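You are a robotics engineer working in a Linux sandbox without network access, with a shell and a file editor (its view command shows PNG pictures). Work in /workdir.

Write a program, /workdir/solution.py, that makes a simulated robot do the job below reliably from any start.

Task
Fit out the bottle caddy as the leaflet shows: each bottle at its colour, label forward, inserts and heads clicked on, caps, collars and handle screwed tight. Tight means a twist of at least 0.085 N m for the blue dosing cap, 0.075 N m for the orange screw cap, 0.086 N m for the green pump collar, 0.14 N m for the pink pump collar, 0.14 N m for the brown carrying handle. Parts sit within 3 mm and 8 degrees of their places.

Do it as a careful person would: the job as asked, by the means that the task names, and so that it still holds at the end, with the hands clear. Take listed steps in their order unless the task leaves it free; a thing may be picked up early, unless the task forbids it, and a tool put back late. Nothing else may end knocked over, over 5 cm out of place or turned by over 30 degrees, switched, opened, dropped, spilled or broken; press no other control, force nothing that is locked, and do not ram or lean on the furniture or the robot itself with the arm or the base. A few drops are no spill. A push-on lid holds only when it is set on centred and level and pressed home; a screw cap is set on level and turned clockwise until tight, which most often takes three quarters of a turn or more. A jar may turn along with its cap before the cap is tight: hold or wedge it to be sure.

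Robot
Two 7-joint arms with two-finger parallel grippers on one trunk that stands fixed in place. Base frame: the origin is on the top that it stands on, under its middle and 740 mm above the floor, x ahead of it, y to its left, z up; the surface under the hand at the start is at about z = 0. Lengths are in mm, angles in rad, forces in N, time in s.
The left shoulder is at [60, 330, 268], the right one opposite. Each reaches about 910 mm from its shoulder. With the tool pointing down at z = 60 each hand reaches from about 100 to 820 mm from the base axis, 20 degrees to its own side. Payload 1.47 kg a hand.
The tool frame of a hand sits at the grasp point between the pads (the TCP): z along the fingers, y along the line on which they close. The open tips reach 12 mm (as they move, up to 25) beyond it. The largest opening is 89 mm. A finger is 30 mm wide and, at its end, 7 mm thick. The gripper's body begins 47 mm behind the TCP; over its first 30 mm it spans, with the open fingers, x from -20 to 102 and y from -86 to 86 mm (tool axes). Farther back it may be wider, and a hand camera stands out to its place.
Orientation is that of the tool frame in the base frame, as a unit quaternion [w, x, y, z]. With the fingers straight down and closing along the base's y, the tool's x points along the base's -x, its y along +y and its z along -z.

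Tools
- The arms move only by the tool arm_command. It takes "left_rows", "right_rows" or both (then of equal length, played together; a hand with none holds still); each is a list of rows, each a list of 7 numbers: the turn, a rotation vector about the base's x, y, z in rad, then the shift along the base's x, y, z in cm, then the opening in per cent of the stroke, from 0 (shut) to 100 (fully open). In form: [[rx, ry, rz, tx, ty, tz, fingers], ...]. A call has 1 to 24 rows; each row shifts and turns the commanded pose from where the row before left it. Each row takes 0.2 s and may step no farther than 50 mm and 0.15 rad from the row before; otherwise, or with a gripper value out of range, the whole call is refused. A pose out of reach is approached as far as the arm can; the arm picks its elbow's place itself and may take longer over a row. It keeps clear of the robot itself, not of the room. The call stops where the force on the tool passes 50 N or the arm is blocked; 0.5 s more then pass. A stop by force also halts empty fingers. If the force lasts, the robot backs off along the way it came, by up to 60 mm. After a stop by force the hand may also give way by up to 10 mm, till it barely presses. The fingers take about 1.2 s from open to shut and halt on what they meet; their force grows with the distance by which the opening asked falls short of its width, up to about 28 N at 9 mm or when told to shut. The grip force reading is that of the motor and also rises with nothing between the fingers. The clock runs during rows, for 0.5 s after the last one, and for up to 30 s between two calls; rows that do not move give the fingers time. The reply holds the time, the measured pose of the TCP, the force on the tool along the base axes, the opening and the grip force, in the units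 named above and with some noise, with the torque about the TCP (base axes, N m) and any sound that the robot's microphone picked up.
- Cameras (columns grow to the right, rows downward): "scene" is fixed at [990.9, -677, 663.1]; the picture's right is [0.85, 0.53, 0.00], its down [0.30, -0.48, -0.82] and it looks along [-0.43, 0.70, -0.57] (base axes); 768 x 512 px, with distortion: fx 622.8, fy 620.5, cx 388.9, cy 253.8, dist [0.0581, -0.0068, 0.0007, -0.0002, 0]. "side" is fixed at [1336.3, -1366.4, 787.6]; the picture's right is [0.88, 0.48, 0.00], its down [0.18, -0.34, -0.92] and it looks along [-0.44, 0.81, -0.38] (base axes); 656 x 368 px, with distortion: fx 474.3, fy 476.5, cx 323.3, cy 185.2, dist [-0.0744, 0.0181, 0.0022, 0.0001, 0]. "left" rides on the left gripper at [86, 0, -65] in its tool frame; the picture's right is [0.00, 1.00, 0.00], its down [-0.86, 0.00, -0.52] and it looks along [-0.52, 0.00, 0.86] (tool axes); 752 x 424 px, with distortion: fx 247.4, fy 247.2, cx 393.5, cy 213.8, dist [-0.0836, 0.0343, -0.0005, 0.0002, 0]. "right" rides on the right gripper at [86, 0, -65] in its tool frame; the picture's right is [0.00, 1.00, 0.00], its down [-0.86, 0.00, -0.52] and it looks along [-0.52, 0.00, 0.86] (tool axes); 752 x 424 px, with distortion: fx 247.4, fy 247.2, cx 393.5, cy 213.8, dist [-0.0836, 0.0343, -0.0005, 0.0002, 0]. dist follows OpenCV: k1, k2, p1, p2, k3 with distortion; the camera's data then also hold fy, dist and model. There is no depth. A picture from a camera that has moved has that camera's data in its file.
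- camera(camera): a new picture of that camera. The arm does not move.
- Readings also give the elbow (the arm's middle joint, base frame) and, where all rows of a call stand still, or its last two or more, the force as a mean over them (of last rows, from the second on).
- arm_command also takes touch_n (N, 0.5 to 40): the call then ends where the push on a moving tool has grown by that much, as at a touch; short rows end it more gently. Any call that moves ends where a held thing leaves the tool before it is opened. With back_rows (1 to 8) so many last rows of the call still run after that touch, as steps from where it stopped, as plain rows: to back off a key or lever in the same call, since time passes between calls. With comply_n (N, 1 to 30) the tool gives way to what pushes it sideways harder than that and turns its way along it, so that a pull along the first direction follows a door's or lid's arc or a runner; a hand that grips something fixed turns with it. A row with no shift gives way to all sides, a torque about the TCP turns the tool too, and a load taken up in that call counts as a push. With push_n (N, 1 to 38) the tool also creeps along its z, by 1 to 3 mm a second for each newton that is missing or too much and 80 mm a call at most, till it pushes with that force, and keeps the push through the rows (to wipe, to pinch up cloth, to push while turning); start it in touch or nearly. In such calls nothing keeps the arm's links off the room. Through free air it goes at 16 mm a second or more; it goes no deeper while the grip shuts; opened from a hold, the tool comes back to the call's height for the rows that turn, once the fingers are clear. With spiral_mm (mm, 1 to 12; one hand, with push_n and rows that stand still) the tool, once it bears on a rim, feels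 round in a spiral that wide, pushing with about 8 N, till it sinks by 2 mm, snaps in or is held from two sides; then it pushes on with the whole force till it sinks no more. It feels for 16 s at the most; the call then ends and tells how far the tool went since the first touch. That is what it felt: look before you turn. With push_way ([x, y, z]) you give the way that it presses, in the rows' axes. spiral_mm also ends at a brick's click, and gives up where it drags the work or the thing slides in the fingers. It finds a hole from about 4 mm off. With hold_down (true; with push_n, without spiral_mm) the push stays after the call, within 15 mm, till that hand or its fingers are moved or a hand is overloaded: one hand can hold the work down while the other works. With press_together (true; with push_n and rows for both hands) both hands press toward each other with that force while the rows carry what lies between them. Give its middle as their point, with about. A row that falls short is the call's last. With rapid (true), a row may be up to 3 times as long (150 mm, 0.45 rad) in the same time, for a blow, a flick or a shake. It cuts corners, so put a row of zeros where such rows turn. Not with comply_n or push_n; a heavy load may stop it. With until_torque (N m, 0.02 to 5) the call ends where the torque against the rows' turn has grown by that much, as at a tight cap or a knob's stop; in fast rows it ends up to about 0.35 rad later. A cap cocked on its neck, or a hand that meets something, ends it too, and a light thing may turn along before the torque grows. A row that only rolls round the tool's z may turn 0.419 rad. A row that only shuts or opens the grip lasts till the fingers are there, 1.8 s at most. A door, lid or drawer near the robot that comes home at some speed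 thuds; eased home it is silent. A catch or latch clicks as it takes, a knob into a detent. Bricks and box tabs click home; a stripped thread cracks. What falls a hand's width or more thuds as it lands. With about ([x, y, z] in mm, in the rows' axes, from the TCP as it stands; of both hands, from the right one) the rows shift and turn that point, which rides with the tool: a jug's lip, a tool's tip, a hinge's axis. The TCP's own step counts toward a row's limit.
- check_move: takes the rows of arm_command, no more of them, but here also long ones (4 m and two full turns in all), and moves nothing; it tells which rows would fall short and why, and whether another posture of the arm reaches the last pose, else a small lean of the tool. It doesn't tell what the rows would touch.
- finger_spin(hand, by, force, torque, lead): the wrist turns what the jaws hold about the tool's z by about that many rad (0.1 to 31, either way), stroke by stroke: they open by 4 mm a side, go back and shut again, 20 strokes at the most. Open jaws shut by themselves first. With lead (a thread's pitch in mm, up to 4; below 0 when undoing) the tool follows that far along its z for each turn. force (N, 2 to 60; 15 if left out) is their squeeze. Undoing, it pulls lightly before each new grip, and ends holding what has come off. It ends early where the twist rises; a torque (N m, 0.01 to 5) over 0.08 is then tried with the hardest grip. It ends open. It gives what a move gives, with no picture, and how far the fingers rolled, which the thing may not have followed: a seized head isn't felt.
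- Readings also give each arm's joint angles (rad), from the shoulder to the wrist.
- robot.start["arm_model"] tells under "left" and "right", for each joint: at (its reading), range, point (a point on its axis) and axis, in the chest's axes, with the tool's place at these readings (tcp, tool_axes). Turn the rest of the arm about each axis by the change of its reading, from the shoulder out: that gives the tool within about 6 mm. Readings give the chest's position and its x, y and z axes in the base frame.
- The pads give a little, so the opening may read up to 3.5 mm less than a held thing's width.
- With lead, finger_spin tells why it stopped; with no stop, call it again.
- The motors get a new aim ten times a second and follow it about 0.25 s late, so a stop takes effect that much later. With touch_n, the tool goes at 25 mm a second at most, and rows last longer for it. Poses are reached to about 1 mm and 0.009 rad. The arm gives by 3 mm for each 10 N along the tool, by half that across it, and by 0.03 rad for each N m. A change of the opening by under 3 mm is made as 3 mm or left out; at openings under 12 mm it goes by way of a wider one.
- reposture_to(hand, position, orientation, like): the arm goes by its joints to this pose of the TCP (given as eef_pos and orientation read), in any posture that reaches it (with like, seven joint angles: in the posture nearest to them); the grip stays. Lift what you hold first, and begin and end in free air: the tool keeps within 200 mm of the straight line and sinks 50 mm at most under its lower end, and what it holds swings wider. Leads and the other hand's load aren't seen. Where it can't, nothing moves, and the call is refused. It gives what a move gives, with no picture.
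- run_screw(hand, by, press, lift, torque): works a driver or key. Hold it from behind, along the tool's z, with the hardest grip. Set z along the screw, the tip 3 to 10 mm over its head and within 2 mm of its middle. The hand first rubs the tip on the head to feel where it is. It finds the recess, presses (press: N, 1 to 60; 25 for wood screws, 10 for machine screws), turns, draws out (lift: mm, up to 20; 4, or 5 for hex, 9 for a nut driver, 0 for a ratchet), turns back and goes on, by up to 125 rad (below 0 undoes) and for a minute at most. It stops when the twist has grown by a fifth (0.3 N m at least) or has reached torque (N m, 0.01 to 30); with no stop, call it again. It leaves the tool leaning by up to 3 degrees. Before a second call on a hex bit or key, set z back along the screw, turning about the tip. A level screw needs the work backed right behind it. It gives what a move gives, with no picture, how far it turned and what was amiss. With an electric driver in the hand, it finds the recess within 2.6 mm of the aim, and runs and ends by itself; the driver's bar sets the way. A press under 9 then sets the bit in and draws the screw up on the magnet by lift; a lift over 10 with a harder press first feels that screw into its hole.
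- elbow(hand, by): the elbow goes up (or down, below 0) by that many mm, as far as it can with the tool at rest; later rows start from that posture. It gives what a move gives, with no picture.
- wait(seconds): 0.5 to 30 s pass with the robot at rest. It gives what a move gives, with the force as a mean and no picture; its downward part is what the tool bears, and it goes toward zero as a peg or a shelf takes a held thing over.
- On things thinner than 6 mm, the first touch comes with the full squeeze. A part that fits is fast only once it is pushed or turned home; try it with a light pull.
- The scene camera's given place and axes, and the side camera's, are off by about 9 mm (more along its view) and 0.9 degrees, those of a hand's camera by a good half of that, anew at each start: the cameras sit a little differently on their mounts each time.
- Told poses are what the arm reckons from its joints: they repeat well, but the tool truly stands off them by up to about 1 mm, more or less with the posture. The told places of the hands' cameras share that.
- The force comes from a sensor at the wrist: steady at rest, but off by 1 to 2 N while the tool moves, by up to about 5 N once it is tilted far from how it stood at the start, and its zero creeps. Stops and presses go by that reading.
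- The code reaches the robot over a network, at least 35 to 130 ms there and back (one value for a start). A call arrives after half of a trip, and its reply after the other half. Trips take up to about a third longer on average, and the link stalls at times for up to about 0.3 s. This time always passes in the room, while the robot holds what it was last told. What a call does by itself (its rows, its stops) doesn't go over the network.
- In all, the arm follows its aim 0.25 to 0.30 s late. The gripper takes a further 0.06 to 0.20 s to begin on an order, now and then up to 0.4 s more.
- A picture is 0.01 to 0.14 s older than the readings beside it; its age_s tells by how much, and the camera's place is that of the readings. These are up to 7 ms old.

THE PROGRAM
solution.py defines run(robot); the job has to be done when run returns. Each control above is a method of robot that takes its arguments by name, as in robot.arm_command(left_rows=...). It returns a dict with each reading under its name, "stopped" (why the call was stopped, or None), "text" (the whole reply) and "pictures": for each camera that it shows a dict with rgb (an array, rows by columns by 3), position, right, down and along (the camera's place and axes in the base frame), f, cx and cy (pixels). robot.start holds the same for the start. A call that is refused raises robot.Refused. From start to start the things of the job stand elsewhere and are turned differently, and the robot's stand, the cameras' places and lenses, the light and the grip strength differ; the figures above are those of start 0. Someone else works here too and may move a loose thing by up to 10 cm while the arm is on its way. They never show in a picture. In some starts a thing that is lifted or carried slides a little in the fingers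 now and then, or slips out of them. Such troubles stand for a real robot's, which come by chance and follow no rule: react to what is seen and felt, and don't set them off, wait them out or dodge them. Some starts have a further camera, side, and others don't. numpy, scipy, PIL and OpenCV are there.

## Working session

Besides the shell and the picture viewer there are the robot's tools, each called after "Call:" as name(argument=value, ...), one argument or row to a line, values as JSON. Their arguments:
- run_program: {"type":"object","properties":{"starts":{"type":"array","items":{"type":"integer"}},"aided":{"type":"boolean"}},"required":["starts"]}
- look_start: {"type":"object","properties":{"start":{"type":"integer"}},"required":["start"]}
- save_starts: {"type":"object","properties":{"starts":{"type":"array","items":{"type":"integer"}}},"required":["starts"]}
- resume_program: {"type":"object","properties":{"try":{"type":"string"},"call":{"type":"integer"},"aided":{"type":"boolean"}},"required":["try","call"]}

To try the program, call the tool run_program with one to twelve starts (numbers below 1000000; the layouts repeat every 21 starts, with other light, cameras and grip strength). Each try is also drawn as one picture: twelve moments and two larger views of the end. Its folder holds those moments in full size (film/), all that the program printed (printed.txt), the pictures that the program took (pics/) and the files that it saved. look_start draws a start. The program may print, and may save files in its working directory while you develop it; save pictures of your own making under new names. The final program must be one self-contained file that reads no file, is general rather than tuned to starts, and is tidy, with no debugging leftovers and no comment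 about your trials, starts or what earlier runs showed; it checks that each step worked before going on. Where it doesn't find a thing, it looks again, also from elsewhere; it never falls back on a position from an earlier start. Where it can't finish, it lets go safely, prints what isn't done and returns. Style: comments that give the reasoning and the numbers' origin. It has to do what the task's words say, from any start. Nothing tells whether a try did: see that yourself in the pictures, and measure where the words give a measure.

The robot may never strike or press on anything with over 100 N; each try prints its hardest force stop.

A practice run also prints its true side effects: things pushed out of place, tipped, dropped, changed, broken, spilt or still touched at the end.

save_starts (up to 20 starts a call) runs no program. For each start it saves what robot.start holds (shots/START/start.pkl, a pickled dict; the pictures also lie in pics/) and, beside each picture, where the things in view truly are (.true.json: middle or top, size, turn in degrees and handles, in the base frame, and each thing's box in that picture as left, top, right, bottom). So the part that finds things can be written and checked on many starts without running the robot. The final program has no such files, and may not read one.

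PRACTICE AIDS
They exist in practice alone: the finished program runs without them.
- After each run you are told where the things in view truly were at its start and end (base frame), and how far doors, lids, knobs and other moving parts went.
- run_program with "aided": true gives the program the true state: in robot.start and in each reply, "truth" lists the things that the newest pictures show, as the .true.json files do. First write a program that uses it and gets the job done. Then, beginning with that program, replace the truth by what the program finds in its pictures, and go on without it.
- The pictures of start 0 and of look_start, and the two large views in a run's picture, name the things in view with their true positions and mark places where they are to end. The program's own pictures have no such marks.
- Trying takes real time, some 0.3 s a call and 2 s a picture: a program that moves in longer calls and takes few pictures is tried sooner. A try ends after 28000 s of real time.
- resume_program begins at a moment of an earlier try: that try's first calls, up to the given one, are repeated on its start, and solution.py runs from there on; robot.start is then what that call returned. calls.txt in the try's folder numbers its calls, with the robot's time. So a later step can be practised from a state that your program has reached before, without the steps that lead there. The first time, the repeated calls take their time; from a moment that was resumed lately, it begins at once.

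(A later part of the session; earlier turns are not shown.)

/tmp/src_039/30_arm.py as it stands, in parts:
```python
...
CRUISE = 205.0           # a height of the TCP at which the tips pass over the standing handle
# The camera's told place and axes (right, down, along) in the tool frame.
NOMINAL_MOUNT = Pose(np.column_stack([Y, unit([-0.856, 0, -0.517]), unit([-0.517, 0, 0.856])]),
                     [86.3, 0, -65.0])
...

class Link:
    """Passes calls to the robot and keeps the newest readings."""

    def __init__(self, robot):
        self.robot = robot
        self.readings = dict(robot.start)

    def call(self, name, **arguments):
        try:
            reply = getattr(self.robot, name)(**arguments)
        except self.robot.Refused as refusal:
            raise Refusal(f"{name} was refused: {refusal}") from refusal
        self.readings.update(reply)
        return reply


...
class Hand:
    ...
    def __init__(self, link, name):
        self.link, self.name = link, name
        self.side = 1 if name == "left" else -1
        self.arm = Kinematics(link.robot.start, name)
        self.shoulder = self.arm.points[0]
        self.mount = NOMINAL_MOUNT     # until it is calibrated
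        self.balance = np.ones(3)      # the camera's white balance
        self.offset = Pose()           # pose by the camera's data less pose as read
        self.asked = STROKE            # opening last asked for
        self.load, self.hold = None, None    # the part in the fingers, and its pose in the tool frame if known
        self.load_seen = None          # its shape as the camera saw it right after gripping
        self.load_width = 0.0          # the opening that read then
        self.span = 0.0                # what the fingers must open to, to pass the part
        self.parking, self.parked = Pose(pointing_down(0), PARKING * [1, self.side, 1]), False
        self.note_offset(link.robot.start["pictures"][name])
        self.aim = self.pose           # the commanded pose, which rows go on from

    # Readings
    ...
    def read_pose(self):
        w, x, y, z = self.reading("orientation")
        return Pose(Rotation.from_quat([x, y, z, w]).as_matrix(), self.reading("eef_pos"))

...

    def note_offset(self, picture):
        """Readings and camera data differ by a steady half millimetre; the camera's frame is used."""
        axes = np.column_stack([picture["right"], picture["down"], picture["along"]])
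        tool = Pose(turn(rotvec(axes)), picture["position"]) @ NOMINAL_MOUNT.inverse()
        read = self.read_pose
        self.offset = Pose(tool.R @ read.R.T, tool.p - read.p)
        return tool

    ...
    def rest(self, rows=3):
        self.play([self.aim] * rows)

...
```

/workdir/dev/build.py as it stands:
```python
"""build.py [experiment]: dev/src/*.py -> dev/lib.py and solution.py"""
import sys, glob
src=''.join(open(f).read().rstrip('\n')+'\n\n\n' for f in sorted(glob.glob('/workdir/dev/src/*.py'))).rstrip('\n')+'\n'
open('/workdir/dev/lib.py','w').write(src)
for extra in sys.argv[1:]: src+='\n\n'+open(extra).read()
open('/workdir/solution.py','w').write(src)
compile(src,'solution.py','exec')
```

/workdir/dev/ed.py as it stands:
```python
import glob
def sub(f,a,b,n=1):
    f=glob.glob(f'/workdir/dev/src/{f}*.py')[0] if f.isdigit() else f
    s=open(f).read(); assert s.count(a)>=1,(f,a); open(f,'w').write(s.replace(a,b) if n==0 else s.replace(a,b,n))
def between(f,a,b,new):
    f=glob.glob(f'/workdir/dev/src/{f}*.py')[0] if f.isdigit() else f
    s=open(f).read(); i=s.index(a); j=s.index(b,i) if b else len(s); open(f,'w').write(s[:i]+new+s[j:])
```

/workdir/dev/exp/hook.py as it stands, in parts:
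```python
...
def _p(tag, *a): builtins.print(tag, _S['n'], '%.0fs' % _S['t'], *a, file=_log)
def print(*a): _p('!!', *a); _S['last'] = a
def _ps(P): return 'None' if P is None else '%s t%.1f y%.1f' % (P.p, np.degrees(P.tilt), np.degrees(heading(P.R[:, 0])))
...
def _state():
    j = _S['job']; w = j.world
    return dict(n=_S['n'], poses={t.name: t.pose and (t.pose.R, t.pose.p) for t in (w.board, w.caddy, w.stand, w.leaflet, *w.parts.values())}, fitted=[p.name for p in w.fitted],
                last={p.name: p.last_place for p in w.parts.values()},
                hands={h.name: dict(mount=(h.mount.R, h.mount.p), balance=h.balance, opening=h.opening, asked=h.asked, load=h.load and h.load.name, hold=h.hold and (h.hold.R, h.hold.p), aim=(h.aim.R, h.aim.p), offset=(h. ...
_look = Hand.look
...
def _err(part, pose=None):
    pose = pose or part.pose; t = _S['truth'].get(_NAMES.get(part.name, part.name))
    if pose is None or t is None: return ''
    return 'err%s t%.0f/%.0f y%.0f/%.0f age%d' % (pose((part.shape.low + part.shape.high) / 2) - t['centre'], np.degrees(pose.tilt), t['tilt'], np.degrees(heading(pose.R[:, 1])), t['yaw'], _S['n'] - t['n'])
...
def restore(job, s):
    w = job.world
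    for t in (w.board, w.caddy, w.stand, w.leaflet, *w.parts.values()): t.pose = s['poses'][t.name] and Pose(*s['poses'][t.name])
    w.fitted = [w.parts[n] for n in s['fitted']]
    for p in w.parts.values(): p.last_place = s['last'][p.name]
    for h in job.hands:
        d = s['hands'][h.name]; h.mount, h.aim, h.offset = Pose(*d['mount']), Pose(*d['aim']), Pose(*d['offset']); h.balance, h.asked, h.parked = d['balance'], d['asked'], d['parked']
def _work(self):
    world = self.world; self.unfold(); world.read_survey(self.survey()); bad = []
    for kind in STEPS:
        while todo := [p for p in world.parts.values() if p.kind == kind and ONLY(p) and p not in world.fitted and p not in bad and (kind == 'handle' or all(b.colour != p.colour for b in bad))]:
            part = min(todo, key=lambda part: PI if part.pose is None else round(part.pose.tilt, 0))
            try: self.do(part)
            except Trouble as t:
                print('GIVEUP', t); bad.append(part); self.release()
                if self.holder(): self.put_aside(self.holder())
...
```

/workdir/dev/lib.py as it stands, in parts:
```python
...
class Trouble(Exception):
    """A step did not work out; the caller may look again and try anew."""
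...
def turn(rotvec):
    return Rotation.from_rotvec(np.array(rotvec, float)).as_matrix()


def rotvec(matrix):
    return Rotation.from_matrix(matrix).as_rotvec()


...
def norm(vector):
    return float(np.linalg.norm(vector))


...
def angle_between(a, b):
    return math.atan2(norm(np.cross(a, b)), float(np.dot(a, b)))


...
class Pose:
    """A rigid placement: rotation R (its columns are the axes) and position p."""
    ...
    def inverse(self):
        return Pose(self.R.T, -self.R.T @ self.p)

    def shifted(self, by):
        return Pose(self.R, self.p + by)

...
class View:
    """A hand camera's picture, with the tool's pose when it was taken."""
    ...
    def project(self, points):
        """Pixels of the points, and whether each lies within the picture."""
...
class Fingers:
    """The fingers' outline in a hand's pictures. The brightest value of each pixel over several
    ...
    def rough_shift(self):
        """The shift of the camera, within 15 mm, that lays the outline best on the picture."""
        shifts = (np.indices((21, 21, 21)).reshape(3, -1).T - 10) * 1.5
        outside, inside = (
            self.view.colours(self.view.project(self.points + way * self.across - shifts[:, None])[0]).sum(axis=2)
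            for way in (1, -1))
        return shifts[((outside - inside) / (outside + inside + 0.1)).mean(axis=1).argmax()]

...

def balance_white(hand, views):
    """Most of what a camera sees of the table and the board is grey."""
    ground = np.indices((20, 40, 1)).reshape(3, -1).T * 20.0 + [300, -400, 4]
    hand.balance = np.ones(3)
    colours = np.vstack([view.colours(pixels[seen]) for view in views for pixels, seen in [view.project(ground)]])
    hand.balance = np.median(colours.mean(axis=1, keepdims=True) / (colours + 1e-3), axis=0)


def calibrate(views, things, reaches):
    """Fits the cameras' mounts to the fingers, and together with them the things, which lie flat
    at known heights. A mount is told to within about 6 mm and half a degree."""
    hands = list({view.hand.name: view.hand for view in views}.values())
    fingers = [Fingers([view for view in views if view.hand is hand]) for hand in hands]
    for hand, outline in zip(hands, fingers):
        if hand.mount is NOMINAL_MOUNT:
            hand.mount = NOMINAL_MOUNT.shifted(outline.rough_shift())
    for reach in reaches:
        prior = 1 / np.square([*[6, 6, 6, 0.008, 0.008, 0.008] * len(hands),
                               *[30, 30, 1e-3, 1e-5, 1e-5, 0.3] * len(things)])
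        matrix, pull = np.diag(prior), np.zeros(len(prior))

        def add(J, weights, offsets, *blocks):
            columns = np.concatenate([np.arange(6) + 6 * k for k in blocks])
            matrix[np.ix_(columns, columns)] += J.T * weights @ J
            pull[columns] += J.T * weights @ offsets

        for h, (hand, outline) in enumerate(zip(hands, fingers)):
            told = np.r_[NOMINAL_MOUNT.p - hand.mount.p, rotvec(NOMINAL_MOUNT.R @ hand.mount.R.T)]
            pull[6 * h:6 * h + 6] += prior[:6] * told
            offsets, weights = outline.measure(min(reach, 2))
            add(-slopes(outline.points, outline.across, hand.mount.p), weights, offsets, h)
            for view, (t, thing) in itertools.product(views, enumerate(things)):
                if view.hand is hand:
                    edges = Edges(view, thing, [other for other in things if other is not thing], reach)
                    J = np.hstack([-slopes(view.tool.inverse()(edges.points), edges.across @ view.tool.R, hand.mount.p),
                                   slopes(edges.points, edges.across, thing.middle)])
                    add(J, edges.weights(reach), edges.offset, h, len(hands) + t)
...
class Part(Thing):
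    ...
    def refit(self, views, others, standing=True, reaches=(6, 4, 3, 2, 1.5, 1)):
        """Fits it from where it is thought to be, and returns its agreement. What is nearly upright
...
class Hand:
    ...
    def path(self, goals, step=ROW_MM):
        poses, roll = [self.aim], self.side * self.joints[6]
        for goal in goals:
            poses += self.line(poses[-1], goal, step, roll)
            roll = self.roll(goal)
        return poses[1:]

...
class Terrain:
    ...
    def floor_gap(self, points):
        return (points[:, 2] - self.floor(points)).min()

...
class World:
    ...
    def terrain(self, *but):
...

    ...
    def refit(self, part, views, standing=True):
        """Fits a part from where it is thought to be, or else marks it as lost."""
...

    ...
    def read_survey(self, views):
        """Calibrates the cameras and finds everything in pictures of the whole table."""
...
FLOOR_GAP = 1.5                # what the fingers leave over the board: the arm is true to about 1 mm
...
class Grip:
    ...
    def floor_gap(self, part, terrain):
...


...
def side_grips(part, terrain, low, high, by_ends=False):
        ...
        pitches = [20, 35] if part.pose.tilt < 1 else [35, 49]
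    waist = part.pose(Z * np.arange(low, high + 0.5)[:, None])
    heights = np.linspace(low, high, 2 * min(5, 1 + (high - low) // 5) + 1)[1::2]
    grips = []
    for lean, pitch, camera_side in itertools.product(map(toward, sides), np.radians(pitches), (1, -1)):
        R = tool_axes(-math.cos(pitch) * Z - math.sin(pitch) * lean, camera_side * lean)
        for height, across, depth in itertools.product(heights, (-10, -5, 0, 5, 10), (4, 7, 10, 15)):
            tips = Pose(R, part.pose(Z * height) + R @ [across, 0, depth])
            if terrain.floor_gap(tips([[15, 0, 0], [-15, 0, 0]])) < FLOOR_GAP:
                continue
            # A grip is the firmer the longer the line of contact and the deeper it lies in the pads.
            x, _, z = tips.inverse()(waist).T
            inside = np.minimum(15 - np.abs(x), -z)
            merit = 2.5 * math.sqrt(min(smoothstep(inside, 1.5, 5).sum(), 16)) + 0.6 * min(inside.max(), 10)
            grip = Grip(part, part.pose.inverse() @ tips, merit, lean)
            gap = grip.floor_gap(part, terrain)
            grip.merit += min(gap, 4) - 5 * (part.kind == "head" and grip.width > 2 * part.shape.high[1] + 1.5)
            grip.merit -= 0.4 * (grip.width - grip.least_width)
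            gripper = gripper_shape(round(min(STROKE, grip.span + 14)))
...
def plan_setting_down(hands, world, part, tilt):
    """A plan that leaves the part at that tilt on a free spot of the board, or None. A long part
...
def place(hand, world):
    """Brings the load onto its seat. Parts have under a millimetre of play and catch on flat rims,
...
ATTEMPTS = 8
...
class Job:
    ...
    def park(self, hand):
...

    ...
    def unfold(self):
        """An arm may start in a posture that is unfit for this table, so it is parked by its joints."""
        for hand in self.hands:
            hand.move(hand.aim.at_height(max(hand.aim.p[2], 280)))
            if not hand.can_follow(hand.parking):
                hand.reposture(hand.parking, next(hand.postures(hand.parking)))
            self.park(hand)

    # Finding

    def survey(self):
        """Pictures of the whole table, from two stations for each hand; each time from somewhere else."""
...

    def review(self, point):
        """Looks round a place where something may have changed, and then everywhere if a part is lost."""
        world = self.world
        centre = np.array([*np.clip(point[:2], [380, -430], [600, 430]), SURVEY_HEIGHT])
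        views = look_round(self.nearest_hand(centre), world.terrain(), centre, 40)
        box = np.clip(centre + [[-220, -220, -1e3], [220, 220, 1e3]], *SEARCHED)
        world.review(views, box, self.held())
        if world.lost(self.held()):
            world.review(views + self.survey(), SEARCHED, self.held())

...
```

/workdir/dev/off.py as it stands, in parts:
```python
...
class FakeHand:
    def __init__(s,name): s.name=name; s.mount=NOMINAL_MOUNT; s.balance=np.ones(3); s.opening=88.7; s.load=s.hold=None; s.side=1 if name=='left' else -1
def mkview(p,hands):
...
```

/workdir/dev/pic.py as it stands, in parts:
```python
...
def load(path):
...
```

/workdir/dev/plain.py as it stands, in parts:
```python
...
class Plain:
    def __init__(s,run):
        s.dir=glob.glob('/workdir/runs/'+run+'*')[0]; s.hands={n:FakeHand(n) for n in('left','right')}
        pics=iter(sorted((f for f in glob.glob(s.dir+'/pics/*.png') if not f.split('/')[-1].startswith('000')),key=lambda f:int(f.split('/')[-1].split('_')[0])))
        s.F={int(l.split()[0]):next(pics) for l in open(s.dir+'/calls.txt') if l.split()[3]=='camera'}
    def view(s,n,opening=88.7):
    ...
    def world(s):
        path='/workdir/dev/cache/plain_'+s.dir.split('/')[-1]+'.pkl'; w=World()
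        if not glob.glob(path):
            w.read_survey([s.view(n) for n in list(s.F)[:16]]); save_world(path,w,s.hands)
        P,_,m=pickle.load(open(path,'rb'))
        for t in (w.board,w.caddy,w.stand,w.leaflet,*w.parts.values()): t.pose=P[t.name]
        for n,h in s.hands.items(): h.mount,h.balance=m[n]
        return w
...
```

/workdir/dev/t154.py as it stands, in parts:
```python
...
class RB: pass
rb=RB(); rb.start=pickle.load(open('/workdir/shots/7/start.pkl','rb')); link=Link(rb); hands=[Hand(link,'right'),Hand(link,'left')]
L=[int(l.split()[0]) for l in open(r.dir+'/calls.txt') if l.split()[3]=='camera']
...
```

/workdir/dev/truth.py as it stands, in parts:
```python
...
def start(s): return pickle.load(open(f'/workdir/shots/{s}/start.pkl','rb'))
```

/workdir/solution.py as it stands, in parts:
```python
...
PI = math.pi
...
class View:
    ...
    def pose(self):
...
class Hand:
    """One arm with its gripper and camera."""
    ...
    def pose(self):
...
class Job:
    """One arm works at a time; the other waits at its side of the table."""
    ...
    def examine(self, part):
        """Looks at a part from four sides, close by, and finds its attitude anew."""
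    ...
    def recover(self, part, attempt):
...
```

```bash
cd /workdir/dev; sed -n 17,24p src/30_arm.py; python - <<'EOF'
from ed import *
sub('30','''# The camera's told place and axes (right, down, along) in the tool frame.
NOMINAL_MOUNT''','''# The camera's place and axes (right, down, along) in the tool frame, as the robot's description has them.
NOMINAL_MOUNT''')
sub('30','''class Link:
''','''def camera_pose(picture):
    axes = np.column_stack([picture["right"], picture["down"], picture["along"]])
    return Pose(turn(rotvec(axes)), picture["position"])


class Link:
''')
sub('30','''        self.mount = NOMINAL_MOUNT     # until it is calibrated
''','''        self.told = NOMINAL_MOUNT      # the camera's pose in the tool frame by its own data
        self.mount = NOMINAL_MOUNT     # and as calibrated
''')
sub('30','''        self.note_offset(link.robot.start["pictures"][name])
        self.aim = self.pose           # the commanded pose, which rows go on from
''','''        self.first_told = self.read_pose.inverse()(link.robot.start["pictures"][name]["position"])
        self.aim = self.pose           # the commanded pose, which rows go on from
''')
between('30','    def note_offset(self, picture):','    # Paths','''    def picture(self):
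        self.rest(1)     # a picture may be 0.14 s old, and the arm comes to rest late
        return self.link.call("camera", camera=self.name)["pictures"][self.name]

    def note_offset(self, picture):
        """Readings and camera data differ by a steady half millimetre; the camera's frame is used."""
        tool, read = camera_pose(picture) @ self.told.inverse(), self.read_pose
        self.offset = Pose(tool.R @ read.R.T, tool.p - read.p)
        return tool

    def note_told_mount(self):
        """A camera's data may put it millimetres from its nominal place. The parked tool is half a turn
        from how it starts, so in the mean of both the readings' offset cancels, except along the tool."""
        picture = self.picture()
        shift = (self.first_told + self.read_pose.inverse()(picture["position"])) / 2 - NOMINAL_MOUNT.p
        if norm(shift / [0.4, 0.4, 1.0]) > 1:
            self.told = NOMINAL_MOUNT.shifted(shift)
        self.note_offset(picture)
        self.aim = self.pose

    def look(self):
        picture = self.picture()
        return View(picture, self, self.note_offset(picture))

''')
sub('24','''    for hand, outline in zip(hands, fingers):
        if hand.mount is NOMINAL_MOUNT:
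            hand.mount = NOMINAL_MOUNT.shifted(outline.rough_shift())
''','''    for hand, outline in zip(hands, fingers):
        if not things:
            hand.mount = hand.told
            hand.mount = hand.told.shifted(outline.rough_shift())
''')
sub('24','np.r_[NOMINAL_MOUNT.p - hand.mount.p, rotvec(NOMINAL_MOUNT.R @ hand.mount.R.T)]','np.r_[hand.told.p - hand.mount.p, rotvec(hand.told.R @ hand.mount.R.T)]')
EOF
grep -n "calibrate(" src/*.py *.py | grep -v "^lib\|^plain_0\|^good_\|^hook_0"
```

```text
SPARE = 0.15             # what plans keep off those bounds, which leaves room for corrections
LEAST_ROOM = 4.0         # the least clearance between the gripper and other things
CRUISE = 205.0           # a height of the TCP at which the tips pass over the standing handle
# The camera's told place and axes (right, down, along) in the tool frame.
NOMINAL_MOUNT = Pose(np.column_stack([Y, unit([-0.856, 0, -0.517]), unit([-0.517, 0, 0.856])]),
                     [86.3, 0, -65.0])
BALL = Rotation.random(400, random_state=0).apply(Z)      # points all over a ball of radius 1

src/24_calibrate.py:51:def calibrate(views, things, reaches):
src/40_world.py:169:        calibrate(views, [], (2, 1, 1))
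src/40_world.py:173:        calibrate(views, [self.board, self.caddy], (6, 4, 3, 2, 1, 1))
```

```bash
cd /workdir/dev; python - <<'EOF'
from ed import *
between('24','def balance_white(hand, views):','def calibrate(','''def set_up_camera(hand, views):
    """Balances white on the table and the board, which are mostly grey, and finds the mount roughly."""
    ground = np.indices((20, 40, 1)).reshape(3, -1).T * 20.0 + [300, -400, 4]
    hand.balance, hand.mount = np.ones(3), hand.told
    colours = np.vstack([view.colours(pixels[seen]) for view in views for pixels, seen in [view.project(ground)]])
    hand.balance = np.median(colours.mean(axis=1, keepdims=True) / (colours + 1e-3), axis=0)
    hand.mount = hand.told.shifted(Fingers(views).rough_shift())


''')
sub('24','''    for hand, outline in zip(hands, fingers):
        if not things:
            hand.mount = hand.told
            hand.mount = hand.told.shifted(outline.rough_shift())
''','')
sub('40','balance_white(hand,','set_up_camera(hand,')
sub('45','''            if terrain.floor_gap(tips([[15, 0, 0], [-15, 0, 0]])) < FLOOR_GAP:
                continue
''','''            # A thin part leaves no height to spare, so a grip that is a little too low is raised.
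            lacking = FLOOR_GAP + 0.1 - terrain.floor_gap(tips([[15, 0, 0], [-15, 0, 0]]))
            if lacking > 2:
                continue
            tips = tips.shifted(Z * max(0.0, lacking))
''')
sub('60','''            self.park(hand)

    # Finding
''','''            self.park(hand)
            hand.note_told_mount()

    # Finding
''')
sub('60','''    def review(self, point):
''','''    def find_everything(self):
        for _ in range(ATTEMPTS):
            try:
                self.unfold()
                return self.world.read_survey(self.survey())
            except Trouble as trouble:
                print(f"survey: {trouble}")
        raise Trouble("the table could not be surveyed")

    def review(self, point):
''')
sub('60','''        self.unfold()
        world.read_survey(self.survey())
        for kind''','''        self.find_everything()
        for kind''')
sub('off.py','s.mount=NOMINAL_MOUNT;','s.mount=s.told=NOMINAL_MOUNT;')
sub('exp/hook.py',"dict(mount=(h.mount.R, h.mount.p),","dict(mount=(h.mount.R, h.mount.p), told=(h.told.R, h.told.p),")
sub('exp/hook.py',"h.balance, h.asked, h.parked = d['balance'], d['asked'], d['parked']","h.balance, h.asked, h.parked = d['balance'], d['asked'], d['parked']; h.told = Pose(*d['told']) if 'told' in d else NOMINAL_MOUNT")
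EOF
python build.py; python t154.py; grep -n "balance_white" *.py | grep -v "^plain_0\|^good_\|^hook_0\|^lib"
```

```text
start [570.6  346.1    7.51] 91.471569436433
1039 [569.88 271.34  14.66] tilt 90 axis hd 151 nozzle [ 0.4   0.72 -0.57]
  grips 149 {-30: 8, -15: 16, 0: 80, 15: 16, 27: 8, 35: 8, 42: 5, 49: 4, 55: 4} ways 44 widths [16, 17, 18, 19]
  plan ('left', np.float64(41.999999999999986)) 0.4056823253631592
1080 [570.21 272.19  14.64] tilt 91 axis hd -58 nozzle [-0.77 -0.46 -0.44]
  grips 128 {-30: 8, -15: 16, 0: 60, 15: 16, 27: 8, 35: 8, 42: 4, 49: 4, 55: 4} ways 39 widths [16, 17, 19]
  plan ('left', np.float64(14.999999999999996)) 0.30904269218444824
1120 [570.01 270.94  14.61] tilt 90 axis hd -60 nozzle [-0.76 -0.44 -0.48]
  grips 128 {-30: 8, -15: 16, 0: 60, 15: 16, 27: 8, 35: 8, 42: 4, 49: 4, 55: 4} ways 42 widths [16, 17, 18, 19]
  plan ('left', np.float64(34.99999999999996)) 0.3180406093597412
1188 [570.21 271.36  14.34] tilt 91 axis hd 150 nozzle [ 0.44  0.74 -0.51]
  grips 110 {-30: 8, -15: 16, 0: 40, 15: 16, 27: 8, 35: 8, 42: 6, 49: 4, 55: 4} ways 45 widths [16, 17, 18, 19]
  plan ('left', np.float64(42.000000000000014)) 0.2812769412994385
1228 [570.4  271.96  14.47] tilt 91 axis hd 151 nozzle [ 0.41  0.72 -0.56]
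  grips 110 {-30: 8, -15: 16, 0: 40, 15: 16, 27: 8, 35: 8, 42: 6, 49: 4, 55: 4} ways 46 widths [16, 17, 18, 19]
  plan ('left', np.float64(34.99999999999999)) 0.3209841251373291
```

```bash
cd /workdir/dev; cat > exp/standup.py <<'EOF'
def _work(self):
    world = self.world
    self.find_everything()
    for h in self.hands: _p('**', h.name, 'told', h.told.p - NOMINAL_MOUNT.p, 'mount', h.mount.p - h.told.p, np.degrees(rotvec(h.mount.R @ h.told.R.T)), 'offset', h.offset.p)
    for p in world.parts.values(): _p('**', p.name, _err(p))
    for name in ["green head"] * 4 + ["orange insert"] * 2 + ["pink head"]:
        part = world.parts[name]
        try:
            self.examine(part)
            if part.pose.tilt < 0.7:
                laid = self.shift(part, PI / 2); self.examine(part); _p('**', name, 'laid', laid, _ps(part.pose), _err(part))
            if part.pose.tilt > 0.14:
                ok = self.shift(part, 0.0); self.examine(part); _p('**', name, 'STOOD', ok, _ps(part.pose), _err(part))
        except Trouble as t:
            print(name, t)
            try: self.recover(part, 0)
            except Trouble as t: print(name, t)
Job.work = _work
_ntm = Hand.note_told_mount
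def _ntm2(self):
    _ntm(self); _p('**', self.name, 'first', ['%.2f' % v for v in self.first_told - NOMINAL_MOUNT.p], 'offset', ['%.2f' % v for v in self.offset.p], 'told', ['%.2f' % v for v in self.told.p - NOMINAL_MOUNT.p])
Hand.note_told_mount = _ntm2
EOF
python - <<'EOF'
from ed import *
sub('exp/hook.py',"world = self.world; self.unfold(); world.read_survey(self.survey()); bad = []","world = self.world; self.find_everything(); bad = []")
sub('plain.py',"if l.split()[3]=='camera'}","if l.split()[3]=='camera'}; s.skip=2*('note_told_mount' in open(s.dir+'/solution.py').read())")
sub('plain.py',"list(s.F)[:16]","list(s.F)[s.skip:s.skip+16]")
EOF
python mock.py 6 7 18; python build.py exp/hook.py exp/standup.py
```

```text
6 t1416 cpu30 15 228 1080 j1 0.22 j7 2.75  pink pump t84 l tool27>57 w34 room20; brown handle t83 l tool42>41 w16 room15
7 t1535 cpu29 24 252 1198 j1 0.21 j7 2.74  blue insert t25 r tool15>28 w30 room20; pink pump t83 l tool27>56 w34 room20; green head t92 l tool35>33 w19 room20; brown handle t84 r tool55>29 w16 room20
FAIL FileNotFoundError(2, 'No such file or directory')
18 t80 cpu1 5 18 69 j1 9.00 j7 0.00  
```

Call:
run_program(
  starts=[153,154,2014,500002],
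  aided=true,
)

```text
start 153: the program ran to its end; ended at 373 s after 238 calls; force stops 0; side effects: none; picture: runs/048_start153/film.png
truly, at the start (base frame, mm): wooden bottle caddy middle [425.0, -70.0, 33.0], turned 90.0 degrees; blue bottle middle [385.0, -314.0, 58.0], turned -47.0 degrees; green bottle middle [500.0, -285.0, 58.0], turned 90.0 degrees; orange bottle middle [472.0, -416.0, 58.0], turned -111.0 degrees; pink bottle middle [342.0, -233.0, 58.0], turned 175.0 degrees; thin spray pump middle [400.0, 145.0, 71.0], turned 90.0 degrees; thick foam pump middle [604.0, 230.0, 20.0], turned 3.0 degrees; pale blue pour spout middle [507.0, -232.0, 19.0], turned 91.0 degrees; blue dosing cap middle [567.0, -457.0, 24.0], turned -69.0 degrees; pale orange dropper plug middle [524.0, -62.0, 17.0], turned 51.0 degrees; orange screw cap middle [590.0, -212.0, 22.0], turned 90.0 degrees; green pump collar middle [602.0, 65.0, 17.0], turned -14.0 degrees; green spray head middle [559.0, 227.0, 17.0], turned -40.0 degrees; pink pump collar middle [476.0, 165.0, 17.0], turned 118.0 degrees; pink foam head middle [483.0, 225.0, 17.0], turned -5.0 degrees; brown carrying handle middle [636.0, 14.0, 18.0], turned 67.0 degrees
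truly, at the end (base frame, mm): wooden bottle caddy middle [425.0, -70.0, 33.0], turned 90.0 degrees; blue bottle middle [385.0, -314.0, 58.0], turned -47.0 degrees; green bottle middle [500.0, -285.0, 58.0], turned 90.0 degrees; orange bottle middle [472.0, -416.0, 58.0], turned -111.0 degrees; pink bottle middle [342.0, -233.0, 58.0], turned 175.0 degrees; thin spray pump middle [400.0, 145.0, 71.0], turned 90.0 degrees; thick foam pump middle [604.0, 230.0, 20.0], turned 3.0 degrees; pale blue pour spout middle [507.0, -232.0, 19.0], turned 91.0 degrees; blue dosing cap middle [567.0, -457.0, 24.0], turned -69.0 degrees; pale orange dropper plug middle [524.0, -62.0, 17.0], turned 51.0 degrees; orange screw cap middle [590.0, -212.0, 22.0], turned 90.0 degrees; green pump collar middle [602.0, 65.0, 17.0], turned -14.0 degrees; green spray head middle [559.0, 227.0, 17.0], turned -40.0 degrees; pink pump collar middle [476.0, 165.0, 17.0], turned 118.0 degrees; pink foam head middle [483.0, 225.0, 17.0], turned -5.0 degrees; brown carrying handle middle [636.0, 14.0, 18.0], turned 67.0 degrees
green collar, pink pump, green pump, pink head, green head, blue insert, orange insert.',) cpu 106 300MB

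start 154: the program ran to its end; ended at 413 s after 289 calls; force stops 0; side effects: none; picture: runs/048_start154/film.png
truly, at the start (base frame, mm): wooden bottle caddy middle [425.0, -70.0, 33.0], turned 90.0 degrees; blue bottle middle [363.0, -363.0, 58.0], turned -2.0 degrees; green bottle middle [500.0, -285.0, 58.0], turned 90.0 degrees; orange bottle middle [456.0, -435.0, 58.0], turned -62.0 degrees; pink bottle middle [410.0, -288.0, 58.0], turned -2.0 degrees; thin spray pump middle [400.0, 145.0, 71.0], turned 90.0 degrees; thick foam pump middle [617.0, 288.0, 21.0], turned -83.0 degrees; pale blue pour spout middle [661.0, -422.0, 14.0], turned 33.0 degrees; blue dosing cap middle [599.0, -386.0, 24.0], turned -75.0 degrees; pale orange dropper plug middle [493.0, -15.0, 17.0], turned 159.0 degrees; orange screw cap middle [539.0, -218.0, 22.0], turned -98.0 degrees; green pump collar middle [604.0, 104.0, 17.0], turned 99.0 degrees; green spray head middle [570.0, 347.0, 7.0], turned -96.0 degrees; pink pump collar middle [512.0, 104.0, 17.0], turned 54.0 degrees; pink foam head middle [527.0, 182.0, 17.0], turned 102.0 degrees; brown carrying handle middle [638.0, 12.0, 19.0], turned 82.0 degrees
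truly, at the end (base frame, mm): wooden bottle caddy middle [425.0, -70.0, 33.0], turned 90.0 degrees; blue bottle middle [363.0, -363.0, 58.0], turned -2.0 degrees; green bottle middle [500.0, -285.0, 58.0], turned 90.0 degrees; orange bottle middle [456.0, -435.0, 58.0], turned -62.0 degrees; pink bottle middle [410.0, -288.0, 58.0], turned -2.0 degrees; thin spray pump middle [400.0, 145.0, 71.0], turned 90.0 degrees; thick foam pump middle [617.0, 288.0, 21.0], turned -83.0 degrees; pale blue pour spout middle [661.0, -422.0, 14.0], turned 33.0 degrees; blue dosing cap middle [599.0, -386.0, 24.0], turned -75.0 degrees; pale orange dropper plug middle [493.0, -15.0, 17.0], turned 159.0 degrees; orange screw cap middle [539.0, -218.0, 22.0], turned -98.0 degrees; green pump collar middle [604.0, 104.0, 17.0], turned 99.0 degrees; green spray head middle [490.0, 275.0, 17.0], turned -50.0 degrees; pink pump collar middle [512.0, 104.0, 17.0], turned 54.0 degrees; pink foam head middle [527.0, 182.0, 17.0], turned 102.0 degrees; brown carrying handle middle [638.0, 12.0, 19.0], turned 82.0 degrees
green collar, pink pump, green pump, pink head, green head, blue insert, orange insert.',) cpu 99 314MB

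start 2014: the program ran to its end; ended at 400 s after 244 calls; force stops 0; side effects: none; picture: runs/048_start2014/film.png
truly, at the start (base frame, mm): wooden bottle caddy middle [425.0, -70.0, 33.0], turned 90.0 degrees; blue bottle middle [275.0, -433.0, 22.0], turned -92.0 degrees; green bottle middle [464.0, -286.0, 58.0], turned -167.0 degrees; orange bottle middle [506.0, -442.0, 58.0], turned -56.0 degrees; pink bottle middle [355.0, -273.0, 58.0], turned 78.0 degrees; thin spray pump middle [400.0, 145.0, 71.0], turned 90.0 degrees; thick foam pump middle [440.0, 304.0, 20.0], turned 71.0 degrees; pale blue pour spout middle [643.0, -128.0, 19.0], turned -138.0 degrees; blue dosing cap middle [538.0, -341.0, 24.0], turned -17.0 degrees; pale orange dropper plug middle [522.0, -198.0, 17.0], turned 16.0 degrees; orange screw cap middle [588.0, -198.0, 22.0], turned 33.0 degrees; green pump collar middle [572.0, 167.0, 17.0], turned -136.0 degrees; green spray head middle [579.0, 311.0, 17.0], turned 30.0 degrees; pink pump collar middle [481.0, 164.0, 17.0], turned -37.0 degrees; pink foam head middle [508.0, 248.0, 17.0], turned -68.0 degrees; brown carrying handle middle [608.0, 46.0, 18.0], turned 78.0 degrees
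truly, at the end (base frame, mm): wooden bottle caddy middle [425.0, -70.0, 33.0], turned 90.0 degrees; blue bottle middle [275.0, -433.0, 22.0], turned -92.0 degrees; green bottle middle [464.0, -286.0, 58.0], turned -167.0 degrees; orange bottle middle [506.0, -442.0, 58.0], turned -56.0 degrees; pink bottle middle [355.0, -273.0, 58.0], turned 78.0 degrees; thin spray pump middle [400.0, 145.0, 71.0], turned 90.0 degrees; thick foam pump middle [440.0, 304.0, 20.0], turned 71.0 degrees; pale blue pour spout middle [643.0, -128.0, 19.0], turned -138.0 degrees; blue dosing cap middle [538.0, -341.0, 24.0], turned -17.0 degrees; pale orange dropper plug middle [522.0, -198.0, 17.0], turned 16.0 degrees; orange screw cap middle [577.0, -104.0, 22.0], turned 30.0 degrees; green pump collar middle [572.0, 167.0, 17.0], turned -136.0 degrees; green spray head middle [579.0, 311.0, 17.0], turned 30.0 degrees; pink pump collar middle [481.0, 164.0, 17.0], turned -37.0 degrees; pink foam head middle [508.0, 248.0, 17.0], turned -68.0 degrees; brown carrying handle middle [608.0, 46.0, 18.0], turned 78.0 degrees
green collar, pink pump, green pump, pink head, green head, blue insert, orange insert.',) cpu 103 357MB

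start 500002: the program ran to its end; ended at 407 s after 258 calls; force stops 0; side effects: none; picture: runs/048_start500002/film.png
truly, at the start (base frame, mm): wooden bottle caddy middle [425.0, 30.0, 33.0], turned 90.0 degrees; blue bottle middle [405.0, -315.0, 58.0], turned 105.0 degrees; green bottle middle [467.0, -175.0, 58.0], turned -65.0 degrees; orange bottle middle [555.0, -419.0, 22.0], turned -149.0 degrees; pink bottle middle [384.0, -186.0, 58.0], turned -41.0 degrees; thin spray pump middle [400.0, 245.0, 71.0], turned 90.0 degrees; thick foam pump middle [628.0, 387.0, 22.0], turned 116.0 degrees; pale blue pour spout middle [662.0, -58.0, 14.0], turned -44.0 degrees; blue dosing cap middle [600.0, -272.0, 24.0], turned 78.0 degrees; pale orange dropper plug middle [546.0, 66.0, 17.0], turned 83.0 degrees; orange screw cap middle [575.0, -120.0, 22.0], turned -112.0 degrees; green pump collar middle [571.0, 225.0, 17.0], turned 23.0 degrees; green spray head middle [549.0, 390.0, 17.0], turned -107.0 degrees; pink pump collar middle [464.0, 268.0, 17.0], turned 5.0 degrees; pink foam head middle [528.0, 296.0, 17.0], turned -111.0 degrees; brown carrying handle middle [616.0, 105.0, 18.0], turned -76.0 degrees
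truly, at the end (base frame, mm): wooden bottle caddy middle [425.0, 30.0, 33.0], turned 90.0 degrees; blue bottle middle [405.0, -315.0, 58.0], turned 105.0 degrees; green bottle middle [467.0, -175.0, 58.0], turned -65.0 degrees; orange bottle middle [555.0, -419.0, 22.0], turned -149.0 degrees; pink bottle middle [384.0, -186.0, 58.0], turned -41.0 degrees; thin spray pump middle [400.0, 245.0, 71.0], turned 90.0 degrees; thick foam pump middle [628.0, 387.0, 22.0], turned 116.0 degrees; pale blue pour spout middle [662.0, -58.0, 14.0], turned -44.0 degrees; blue dosing cap middle [600.0, -272.0, 24.0], turned 78.0 degrees; pale orange dropper plug middle [546.0, 66.0, 17.0], turned 83.0 degrees; orange screw cap middle [575.0, -120.0, 22.0], turned -112.0 degrees; green pump collar middle [571.0, 225.0, 17.0], turned 23.0 degrees; green spray head middle [473.0, 328.0, 17.0], turned -131.0 degrees; pink pump collar middle [464.0, 268.0, 17.0], turned 5.0 degrees; pink foam head middle [528.0, 296.0, 17.0], turned -111.0 degrees; brown carrying handle middle [616.0, 105.0, 18.0], turned -76.0 degrees
green collar, pink pump, green pump, pink head, green head, blue insert, orange insert.',) cpu 105 295MB
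```

```bash
cd /workdir; for s in 153 154 2014 500002; do echo == $s; grep -E '^(\*\*|!!)' runs/048_start$s/log.txt | grep -E "told|laid|STOOD|^!!" | cut -c1-150; grep -E '^\*\*' runs/048_start$s/log.txt | grep -v "told\|laid\|STOOD" | grep -o 'err\[[^]]*\]' | tr '\n' ' '; echo;  grep best_plan runs/048_start$s/log.txt | grep -v None | cut -c1-100; done
```

```text
== 153
** 4 7s right first ['2.10', '-0.38', '1.90'] offset ['0.45', '-0.50', '0.04'] told ['2.59', '0.05', '1.91']
** 9 14s left first ['0.40', '0.10', '-0.20'] offset ['-0.43', '0.39', '0.51'] told ['0.00', '0.00', '0.00']
** 67 90s right told [2.6 0.1 1.9] mount [-10.8 -5.6 1.2] [0.1 -0.4 -0.4] offset [0.3 -0.4 -0.1]
** 67 90s left told [0.0 0.0 0.0] mount [-0.1 -2.2 0.8] [0.0 -0.1 -0.2] offset [-0.3 0.4 -0.1]
** 91 152s green head laid False [559.3 228.5 6.8] t1.9 y-127.5 err[-0.4 0.2 -1.6] t2/0 y-37/-40 age0
** 115 187s green head laid False [559.3 228.1 6.8] t1.8 y-130.1 err[-0.5 0.1 -1.6] t2/0 y-40/-40 age0
** 139 221s green head laid False [559.3 228.3 6.8] t1.0 y-130.9 err[-0.5 0.2 -1.6] t1/0 y-41/-40 age0
** 163 254s green head laid False [559.1 228.4 6.9] t2.3 y-127.1 err[-0.4 0.1 -1.4] t2/0 y-37/-40 age0
** 187 293s orange insert laid False [523.5 -61.7 7.3] t2.1 y-1.6 err[-0.8 0.4 -0.6] t2/0 y88/51 age0
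** 211 328s orange insert laid False [523.6 -61.6 7.4] t1.6 y-99.0 err[-0.6 0.4 -0.6] t2/0 y-9/51 age0
** 235 365s pink head laid False [482.0 230.6 7.0] t4.8 y-95.7 err[-1.1 0.2 -1.0] t5/0 y-6/-5 age0
!! 238 373s Not done: blue bottle, green bottle, orange bottle, pink bottle, brown handle, blue cap, orange cap, pink collar, green collar, pink pump,
err[0.6 -0.8 -0.6] err[0.6 -0.5 -0.9] err[0.6 -0.7 -0.9] err[0.5 -0.5 -0.3] err[-0.2 0.5 -2.0] err[0.6 -0.6 -2.3] err[0.7 -0.2 -2.3] err[-0.2 0.4 -1.7] err[-0.1 0.9 -1.8] err[-1.1 0.3 -0.8] err[-0.5 0.8 -1.3] err[-1.2 0.3 -1.5] err[-0.7 0.3 -2.0] err[0.5 -0.3 -1.3] err[0.2 0.3 -1.3] 
== 154
** 4 7s right first ['0.60', '-0.50', '0.40'] offset ['-0.69', '-0.64', '-0.45'] told ['0.00', '0.00', '0.00']
** 9 13s left first ['-0.40', '0.36', '-0.40'] offset ['0.50', '0.10', '0.24'] told ['0.00', '0.00', '0.00']
** 67 89s right told [0.0 0.0 0.0] mount [-0.4 -3.1 -6.8] [-0.5 -0.1 -0.4] offset [-0.4 -0.3 0.0]
** 67 89s left told [0.0 0.0 0.0] mount [8.2 3.6 1.0] [0.2 -0.3 -0.2] offset [0.5 0.2 0.5]
** 127 192s green head STOOD True [490.7 276.5 6.4] t1.5 y-141.3 err[-0.2 0.6 -2.0] t1/0 y-51/-50 age0
** 156 229s green head laid False [491.0 276.4 6.4] t1.6 y-139.8 err[-0.0 0.6 -2.0] t2/0 y-50/-50 age0
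** 185 265s green head laid False [490.8 276.6 6.5] t2.1 y-142.9 err[-0.1 0.6 -1.8] t2/0 y-53/-50 age0
** 214 300s green head laid False [490.9 276.4 6.4] t1.3 y-140.5 err[-0.2 0.6 -1.9] t1/0 y-50/-50 age0
** 238 336s orange insert laid False [493.6 -14.0 6.4] t2.7 y-3.3 err[0.2 0.8 -1.5] t3/0 y87/159 age0
** 262 370s orange insert laid False [493.4 -14.4 6.4] t2.6 y64.9 err[0.5 1.0 -1.6] t3/0 y155/159 age0
** 286 405s pink head laid False [521.4 181.9 6.4] t3.4 y12.7 err[-0.0 0.9 -1.7] t3/0 y103/102 age0
!! 289 413s Not done: blue bottle, green bottle, orange bottle, pink bottle, brown handle, blue cap, orange cap, pink collar, green collar, pink pump,
err[-0.4 0.3 -1.0] err[-0.5 0.2 -0.8] err[-0.9 0.0 -0.8] err[-0.5 0.2 -1.2] err[-0.7 -0.2 -0.7] err[-0.4 0.1 -1.9] err[-0.3 0.1 -1.7] err[0.5 0.8 -2.0] err[0.3 0.8 -2.0] err[-0.1 0.8 -0.6] err[0.7 0.8 -1.2] err[0.4 1.1 -1.5] err[0.7 -2.0 -0.6] err[0.2 0.6 -0.5] err[-0.1 0.5 -1.6] 
<  79 134s best_plan green head left lean 35>33 width 16 open 35 cpu 58
== 2014
** 4 7s right first ['-0.30', '-0.37', '1.30'] offset ['-0.21', '-0.36', '0.06'] told ['-0.50', '0.19', '1.25']
** 9 14s left first ['-2.10', '0.20', '2.80'] offset ['0.43', '0.21', '-0.25'] told ['-1.78', '0.06', '2.89']
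** 65 93s right told [-0.5 0.2 1.2] mount [4.9 3.9 -11.7] [0.1 -0.3 -0.7] offset [-0.3 -0.6 0.0]
** 65 93s left told [-1.8 0.1 2.9] mount [6.9 5.5 -13.2] [-0.4 -0.1 0.2] offset [0.3 0.3 0.2]
** 89 158s green head laid False [578.5 312.0 7.3] t0.4 y-60.7 err[0.2 -0.3 -1.0] t0/0 y29/30 age0
** 113 192s green head laid False [578.9 311.8 7.1] t2.1 y-58.5 err[0.5 -0.3 -1.2] t2/0 y32/30 age0
** 137 227s green head laid False [578.6 311.9 7.3] t1.3 y-59.5 err[0.2 -0.2 -1.0] t1/0 y31/30 age0
** 161 262s green head laid False [578.7 311.8 7.2] t1.6 y-61.5 err[0.2 -0.4 -1.1] t2/0 y28/30 age0
** 186 306s orange insert laid False [521.9 -198.8 7.1] t2.2 y0.7 err[-0.2 -1.2 -0.8] t2/0 y91/16 age0
** 210 342s orange insert laid False [521.7 -199.1 7.3] t0.5 y-0.2 err[-0.2 -1.1 -0.6] t0/0 y90/16 age0
** 241 392s pink head laid False [514.1 250.3 7.5] t3.9 y-158.9 err[1.1 -0.1 -0.5] t4/0 y-69/-68 age0
!! 244 400s Not done: blue bottle, green bottle, orange bottle, pink bottle, brown handle, blue cap, orange cap, pink collar, green collar, pink pump,
err[-1.6 -0.4 -1.4] err[-0.2 -0.8 -0.8] err[-0.8 -1.3 -0.5] err[0.1 -0.7 -0.8] err[1.0 -0.3 -2.5] err[-0.2 -1.2 -2.3] err[0.1 -1.4 -1.9] err[0.7 0.0 -1.6] err[0.6 -0.1 -1.3] err[0.9 -0.0 -0.4] err[1.3 0.4 -1.4] err[1.0 -0.1 -1.0] err[0.5 -0.4 -1.3] err[-0.1 -1.3 -1.2] err[-0.1 -1.2 -0.4] 
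== 500002
** 5 7s right first ['-4.12', '0.20', '5.64'] offset ['0.88', '0.06', '-0.19'] told ['-3.31', '0.14', '5.72']
** 9 14s left first ['0.40', '-0.07', '-0.20'] offset ['-0.37', '0.11', '0.12'] told ['0.00', '0.00', '0.00']
** 67 93s right told [-3.3 0.1 5.7] mount [9.3 4.4 -14.9] [0.3 -0.1 -0.6] offset [0.7 0.2 0.2]
** 67 93s left told [0.0 0.0 0.0] mount [-3.7 -0.3 4.6] [-0.2 -0.7 -0.5] offset [-0.9 0.0 0.4]
!! 95 160s green head the green head is not where it was
** 131 217s green head laid False [473.9 327.1 7.1] t1.8 y139.1 err[-0.1 -0.1 -1.2] t2/0 y-131/-131 age0
** 155 251s green head laid False [473.7 327.1 7.1] t2.2 y139.1 err[-0.2 -0.1 -1.2] t2/0 y-131/-131 age0
** 181 287s green head laid False [473.7 327.2 6.8] t2.4 y139.8 err[-0.1 0.0 -1.5] t2/0 y-130/-131 age0
** 207 327s orange insert laid False [545.8 66.2 8.2] t1.4 y-0.8 err[-0.4 0.2 0.3] t1/0 y89/83 age0
** 231 362s orange insert laid False [545.9 66.4 8.1] t0.5 y1.4 err[-0.2 0.3 0.1] t0/0 y91/83 age0
** 255 400s pink head laid False [533.3 294.5 7.4] t3.7 y158.5 err[0.2 0.4 -0.6] t4/0 y-112/-111 age0
!! 258 407s Not done: blue bottle, green bottle, orange bottle, pink bottle, brown handle, blue cap, orange cap, pink collar, green collar, pink pump,
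err[1.9 -0.5 -0.6] err[1.1 -0.5 0.0] err[3.0 -0.9 -0.9] err[1.2 -0.5 -0.7] err[0.6 1.0 -1.0] err[2.4 0.4 -2.3] err[1.3 0.2 -1.5] err[-0.2 0.2 -1.2] err[-0.3 0.4 -1.0] err[-1.0 0.0 -0.0] err[-0.2 -0.0 -1.1] err[-0.0 0.5 -0.9] err[-1.3 0.7 -0.9] err[0.7 0.8 0.3] err[0.0 0.4 0.2] 
```

```bash
cd /workdir/dev; python - <<'EOF'
from ed import *
sub('24','hand.balance, hand.mount = np.ones(3), hand.told','hand.balance, hand.mount = np.ones(3), NOMINAL_MOUNT')
sub('24','hand.mount = hand.told.shifted(Fingers','hand.mount = NOMINAL_MOUNT.shifted(Fingers')
sub('24','told = np.r_[hand.told.p - hand.mount.p, rotvec(hand.told.R @ hand.mount.R.T)]','nominal = np.r_[NOMINAL_MOUNT.p - hand.mount.p, rotvec(NOMINAL_MOUNT.R @ hand.mount.R.T)]')
sub('24','prior[:6] * told','prior[:6] * nominal')
sub('24','A mount is told to within about 6 mm and half a degree.','A mount is off its nominal pose by about 6 mm and half a degree.')
sub('exp/standup.py','''    for name in ["green head"] * 4 + ["orange insert"] * 2 + ["pink head"]:''','''    for name in ["green head"] * 5 + ["orange insert"] * 2:''')
sub('exp/standup.py','''            self.examine(part)
            if part.pose.tilt < 0.7:
                laid = self.shift(part, PI / 2)''','''            if part.pose is None: self.recover(part, 0)
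            if name not in _S: _S[name] = self.examine(part)
            if part.pose.tilt < 0.14:
                part.tried = []
                laid = self.shift(part, 0.97)''')
sub('exp/standup.py',"h.mount.p - h.told.p","h.mount.p - NOMINAL_MOUNT.p")
sub('exp/standup.py',"                ok = self.shift(part, 0.0)","                part.tried = []; ok = self.shift(part, 0.0)")
EOF
python build.py; cat > /tmp/t.py <<'EOF'
import sys; sys.path.insert(0,'/workdir/dev')
from plain import *
r=Plain('041_start153'.replace('153','154')); w=r.world()
class RB: pass
rb=RB(); rb.start=pickle.load(open('/workdir/shots/7/start.pkl','rb')); link=Link(rb); hands=[Hand(link,'right'),Hand(link,'left')]
p=w.parts['green head']; p.pose=Pose(p=[490,275,6.5])
for p in (p,w.parts['orange insert']):
    p.refit([],[]); plan=plan_setting_down(hands,w,p,0.97); print(plan and np.degrees(angle_between(plan.end.axis,-Z)))
EOF
python /tmp/t.py;  python build.py exp/hook.py exp/standup.py
```

```text
55.57690612768987
55.57690612768987
```

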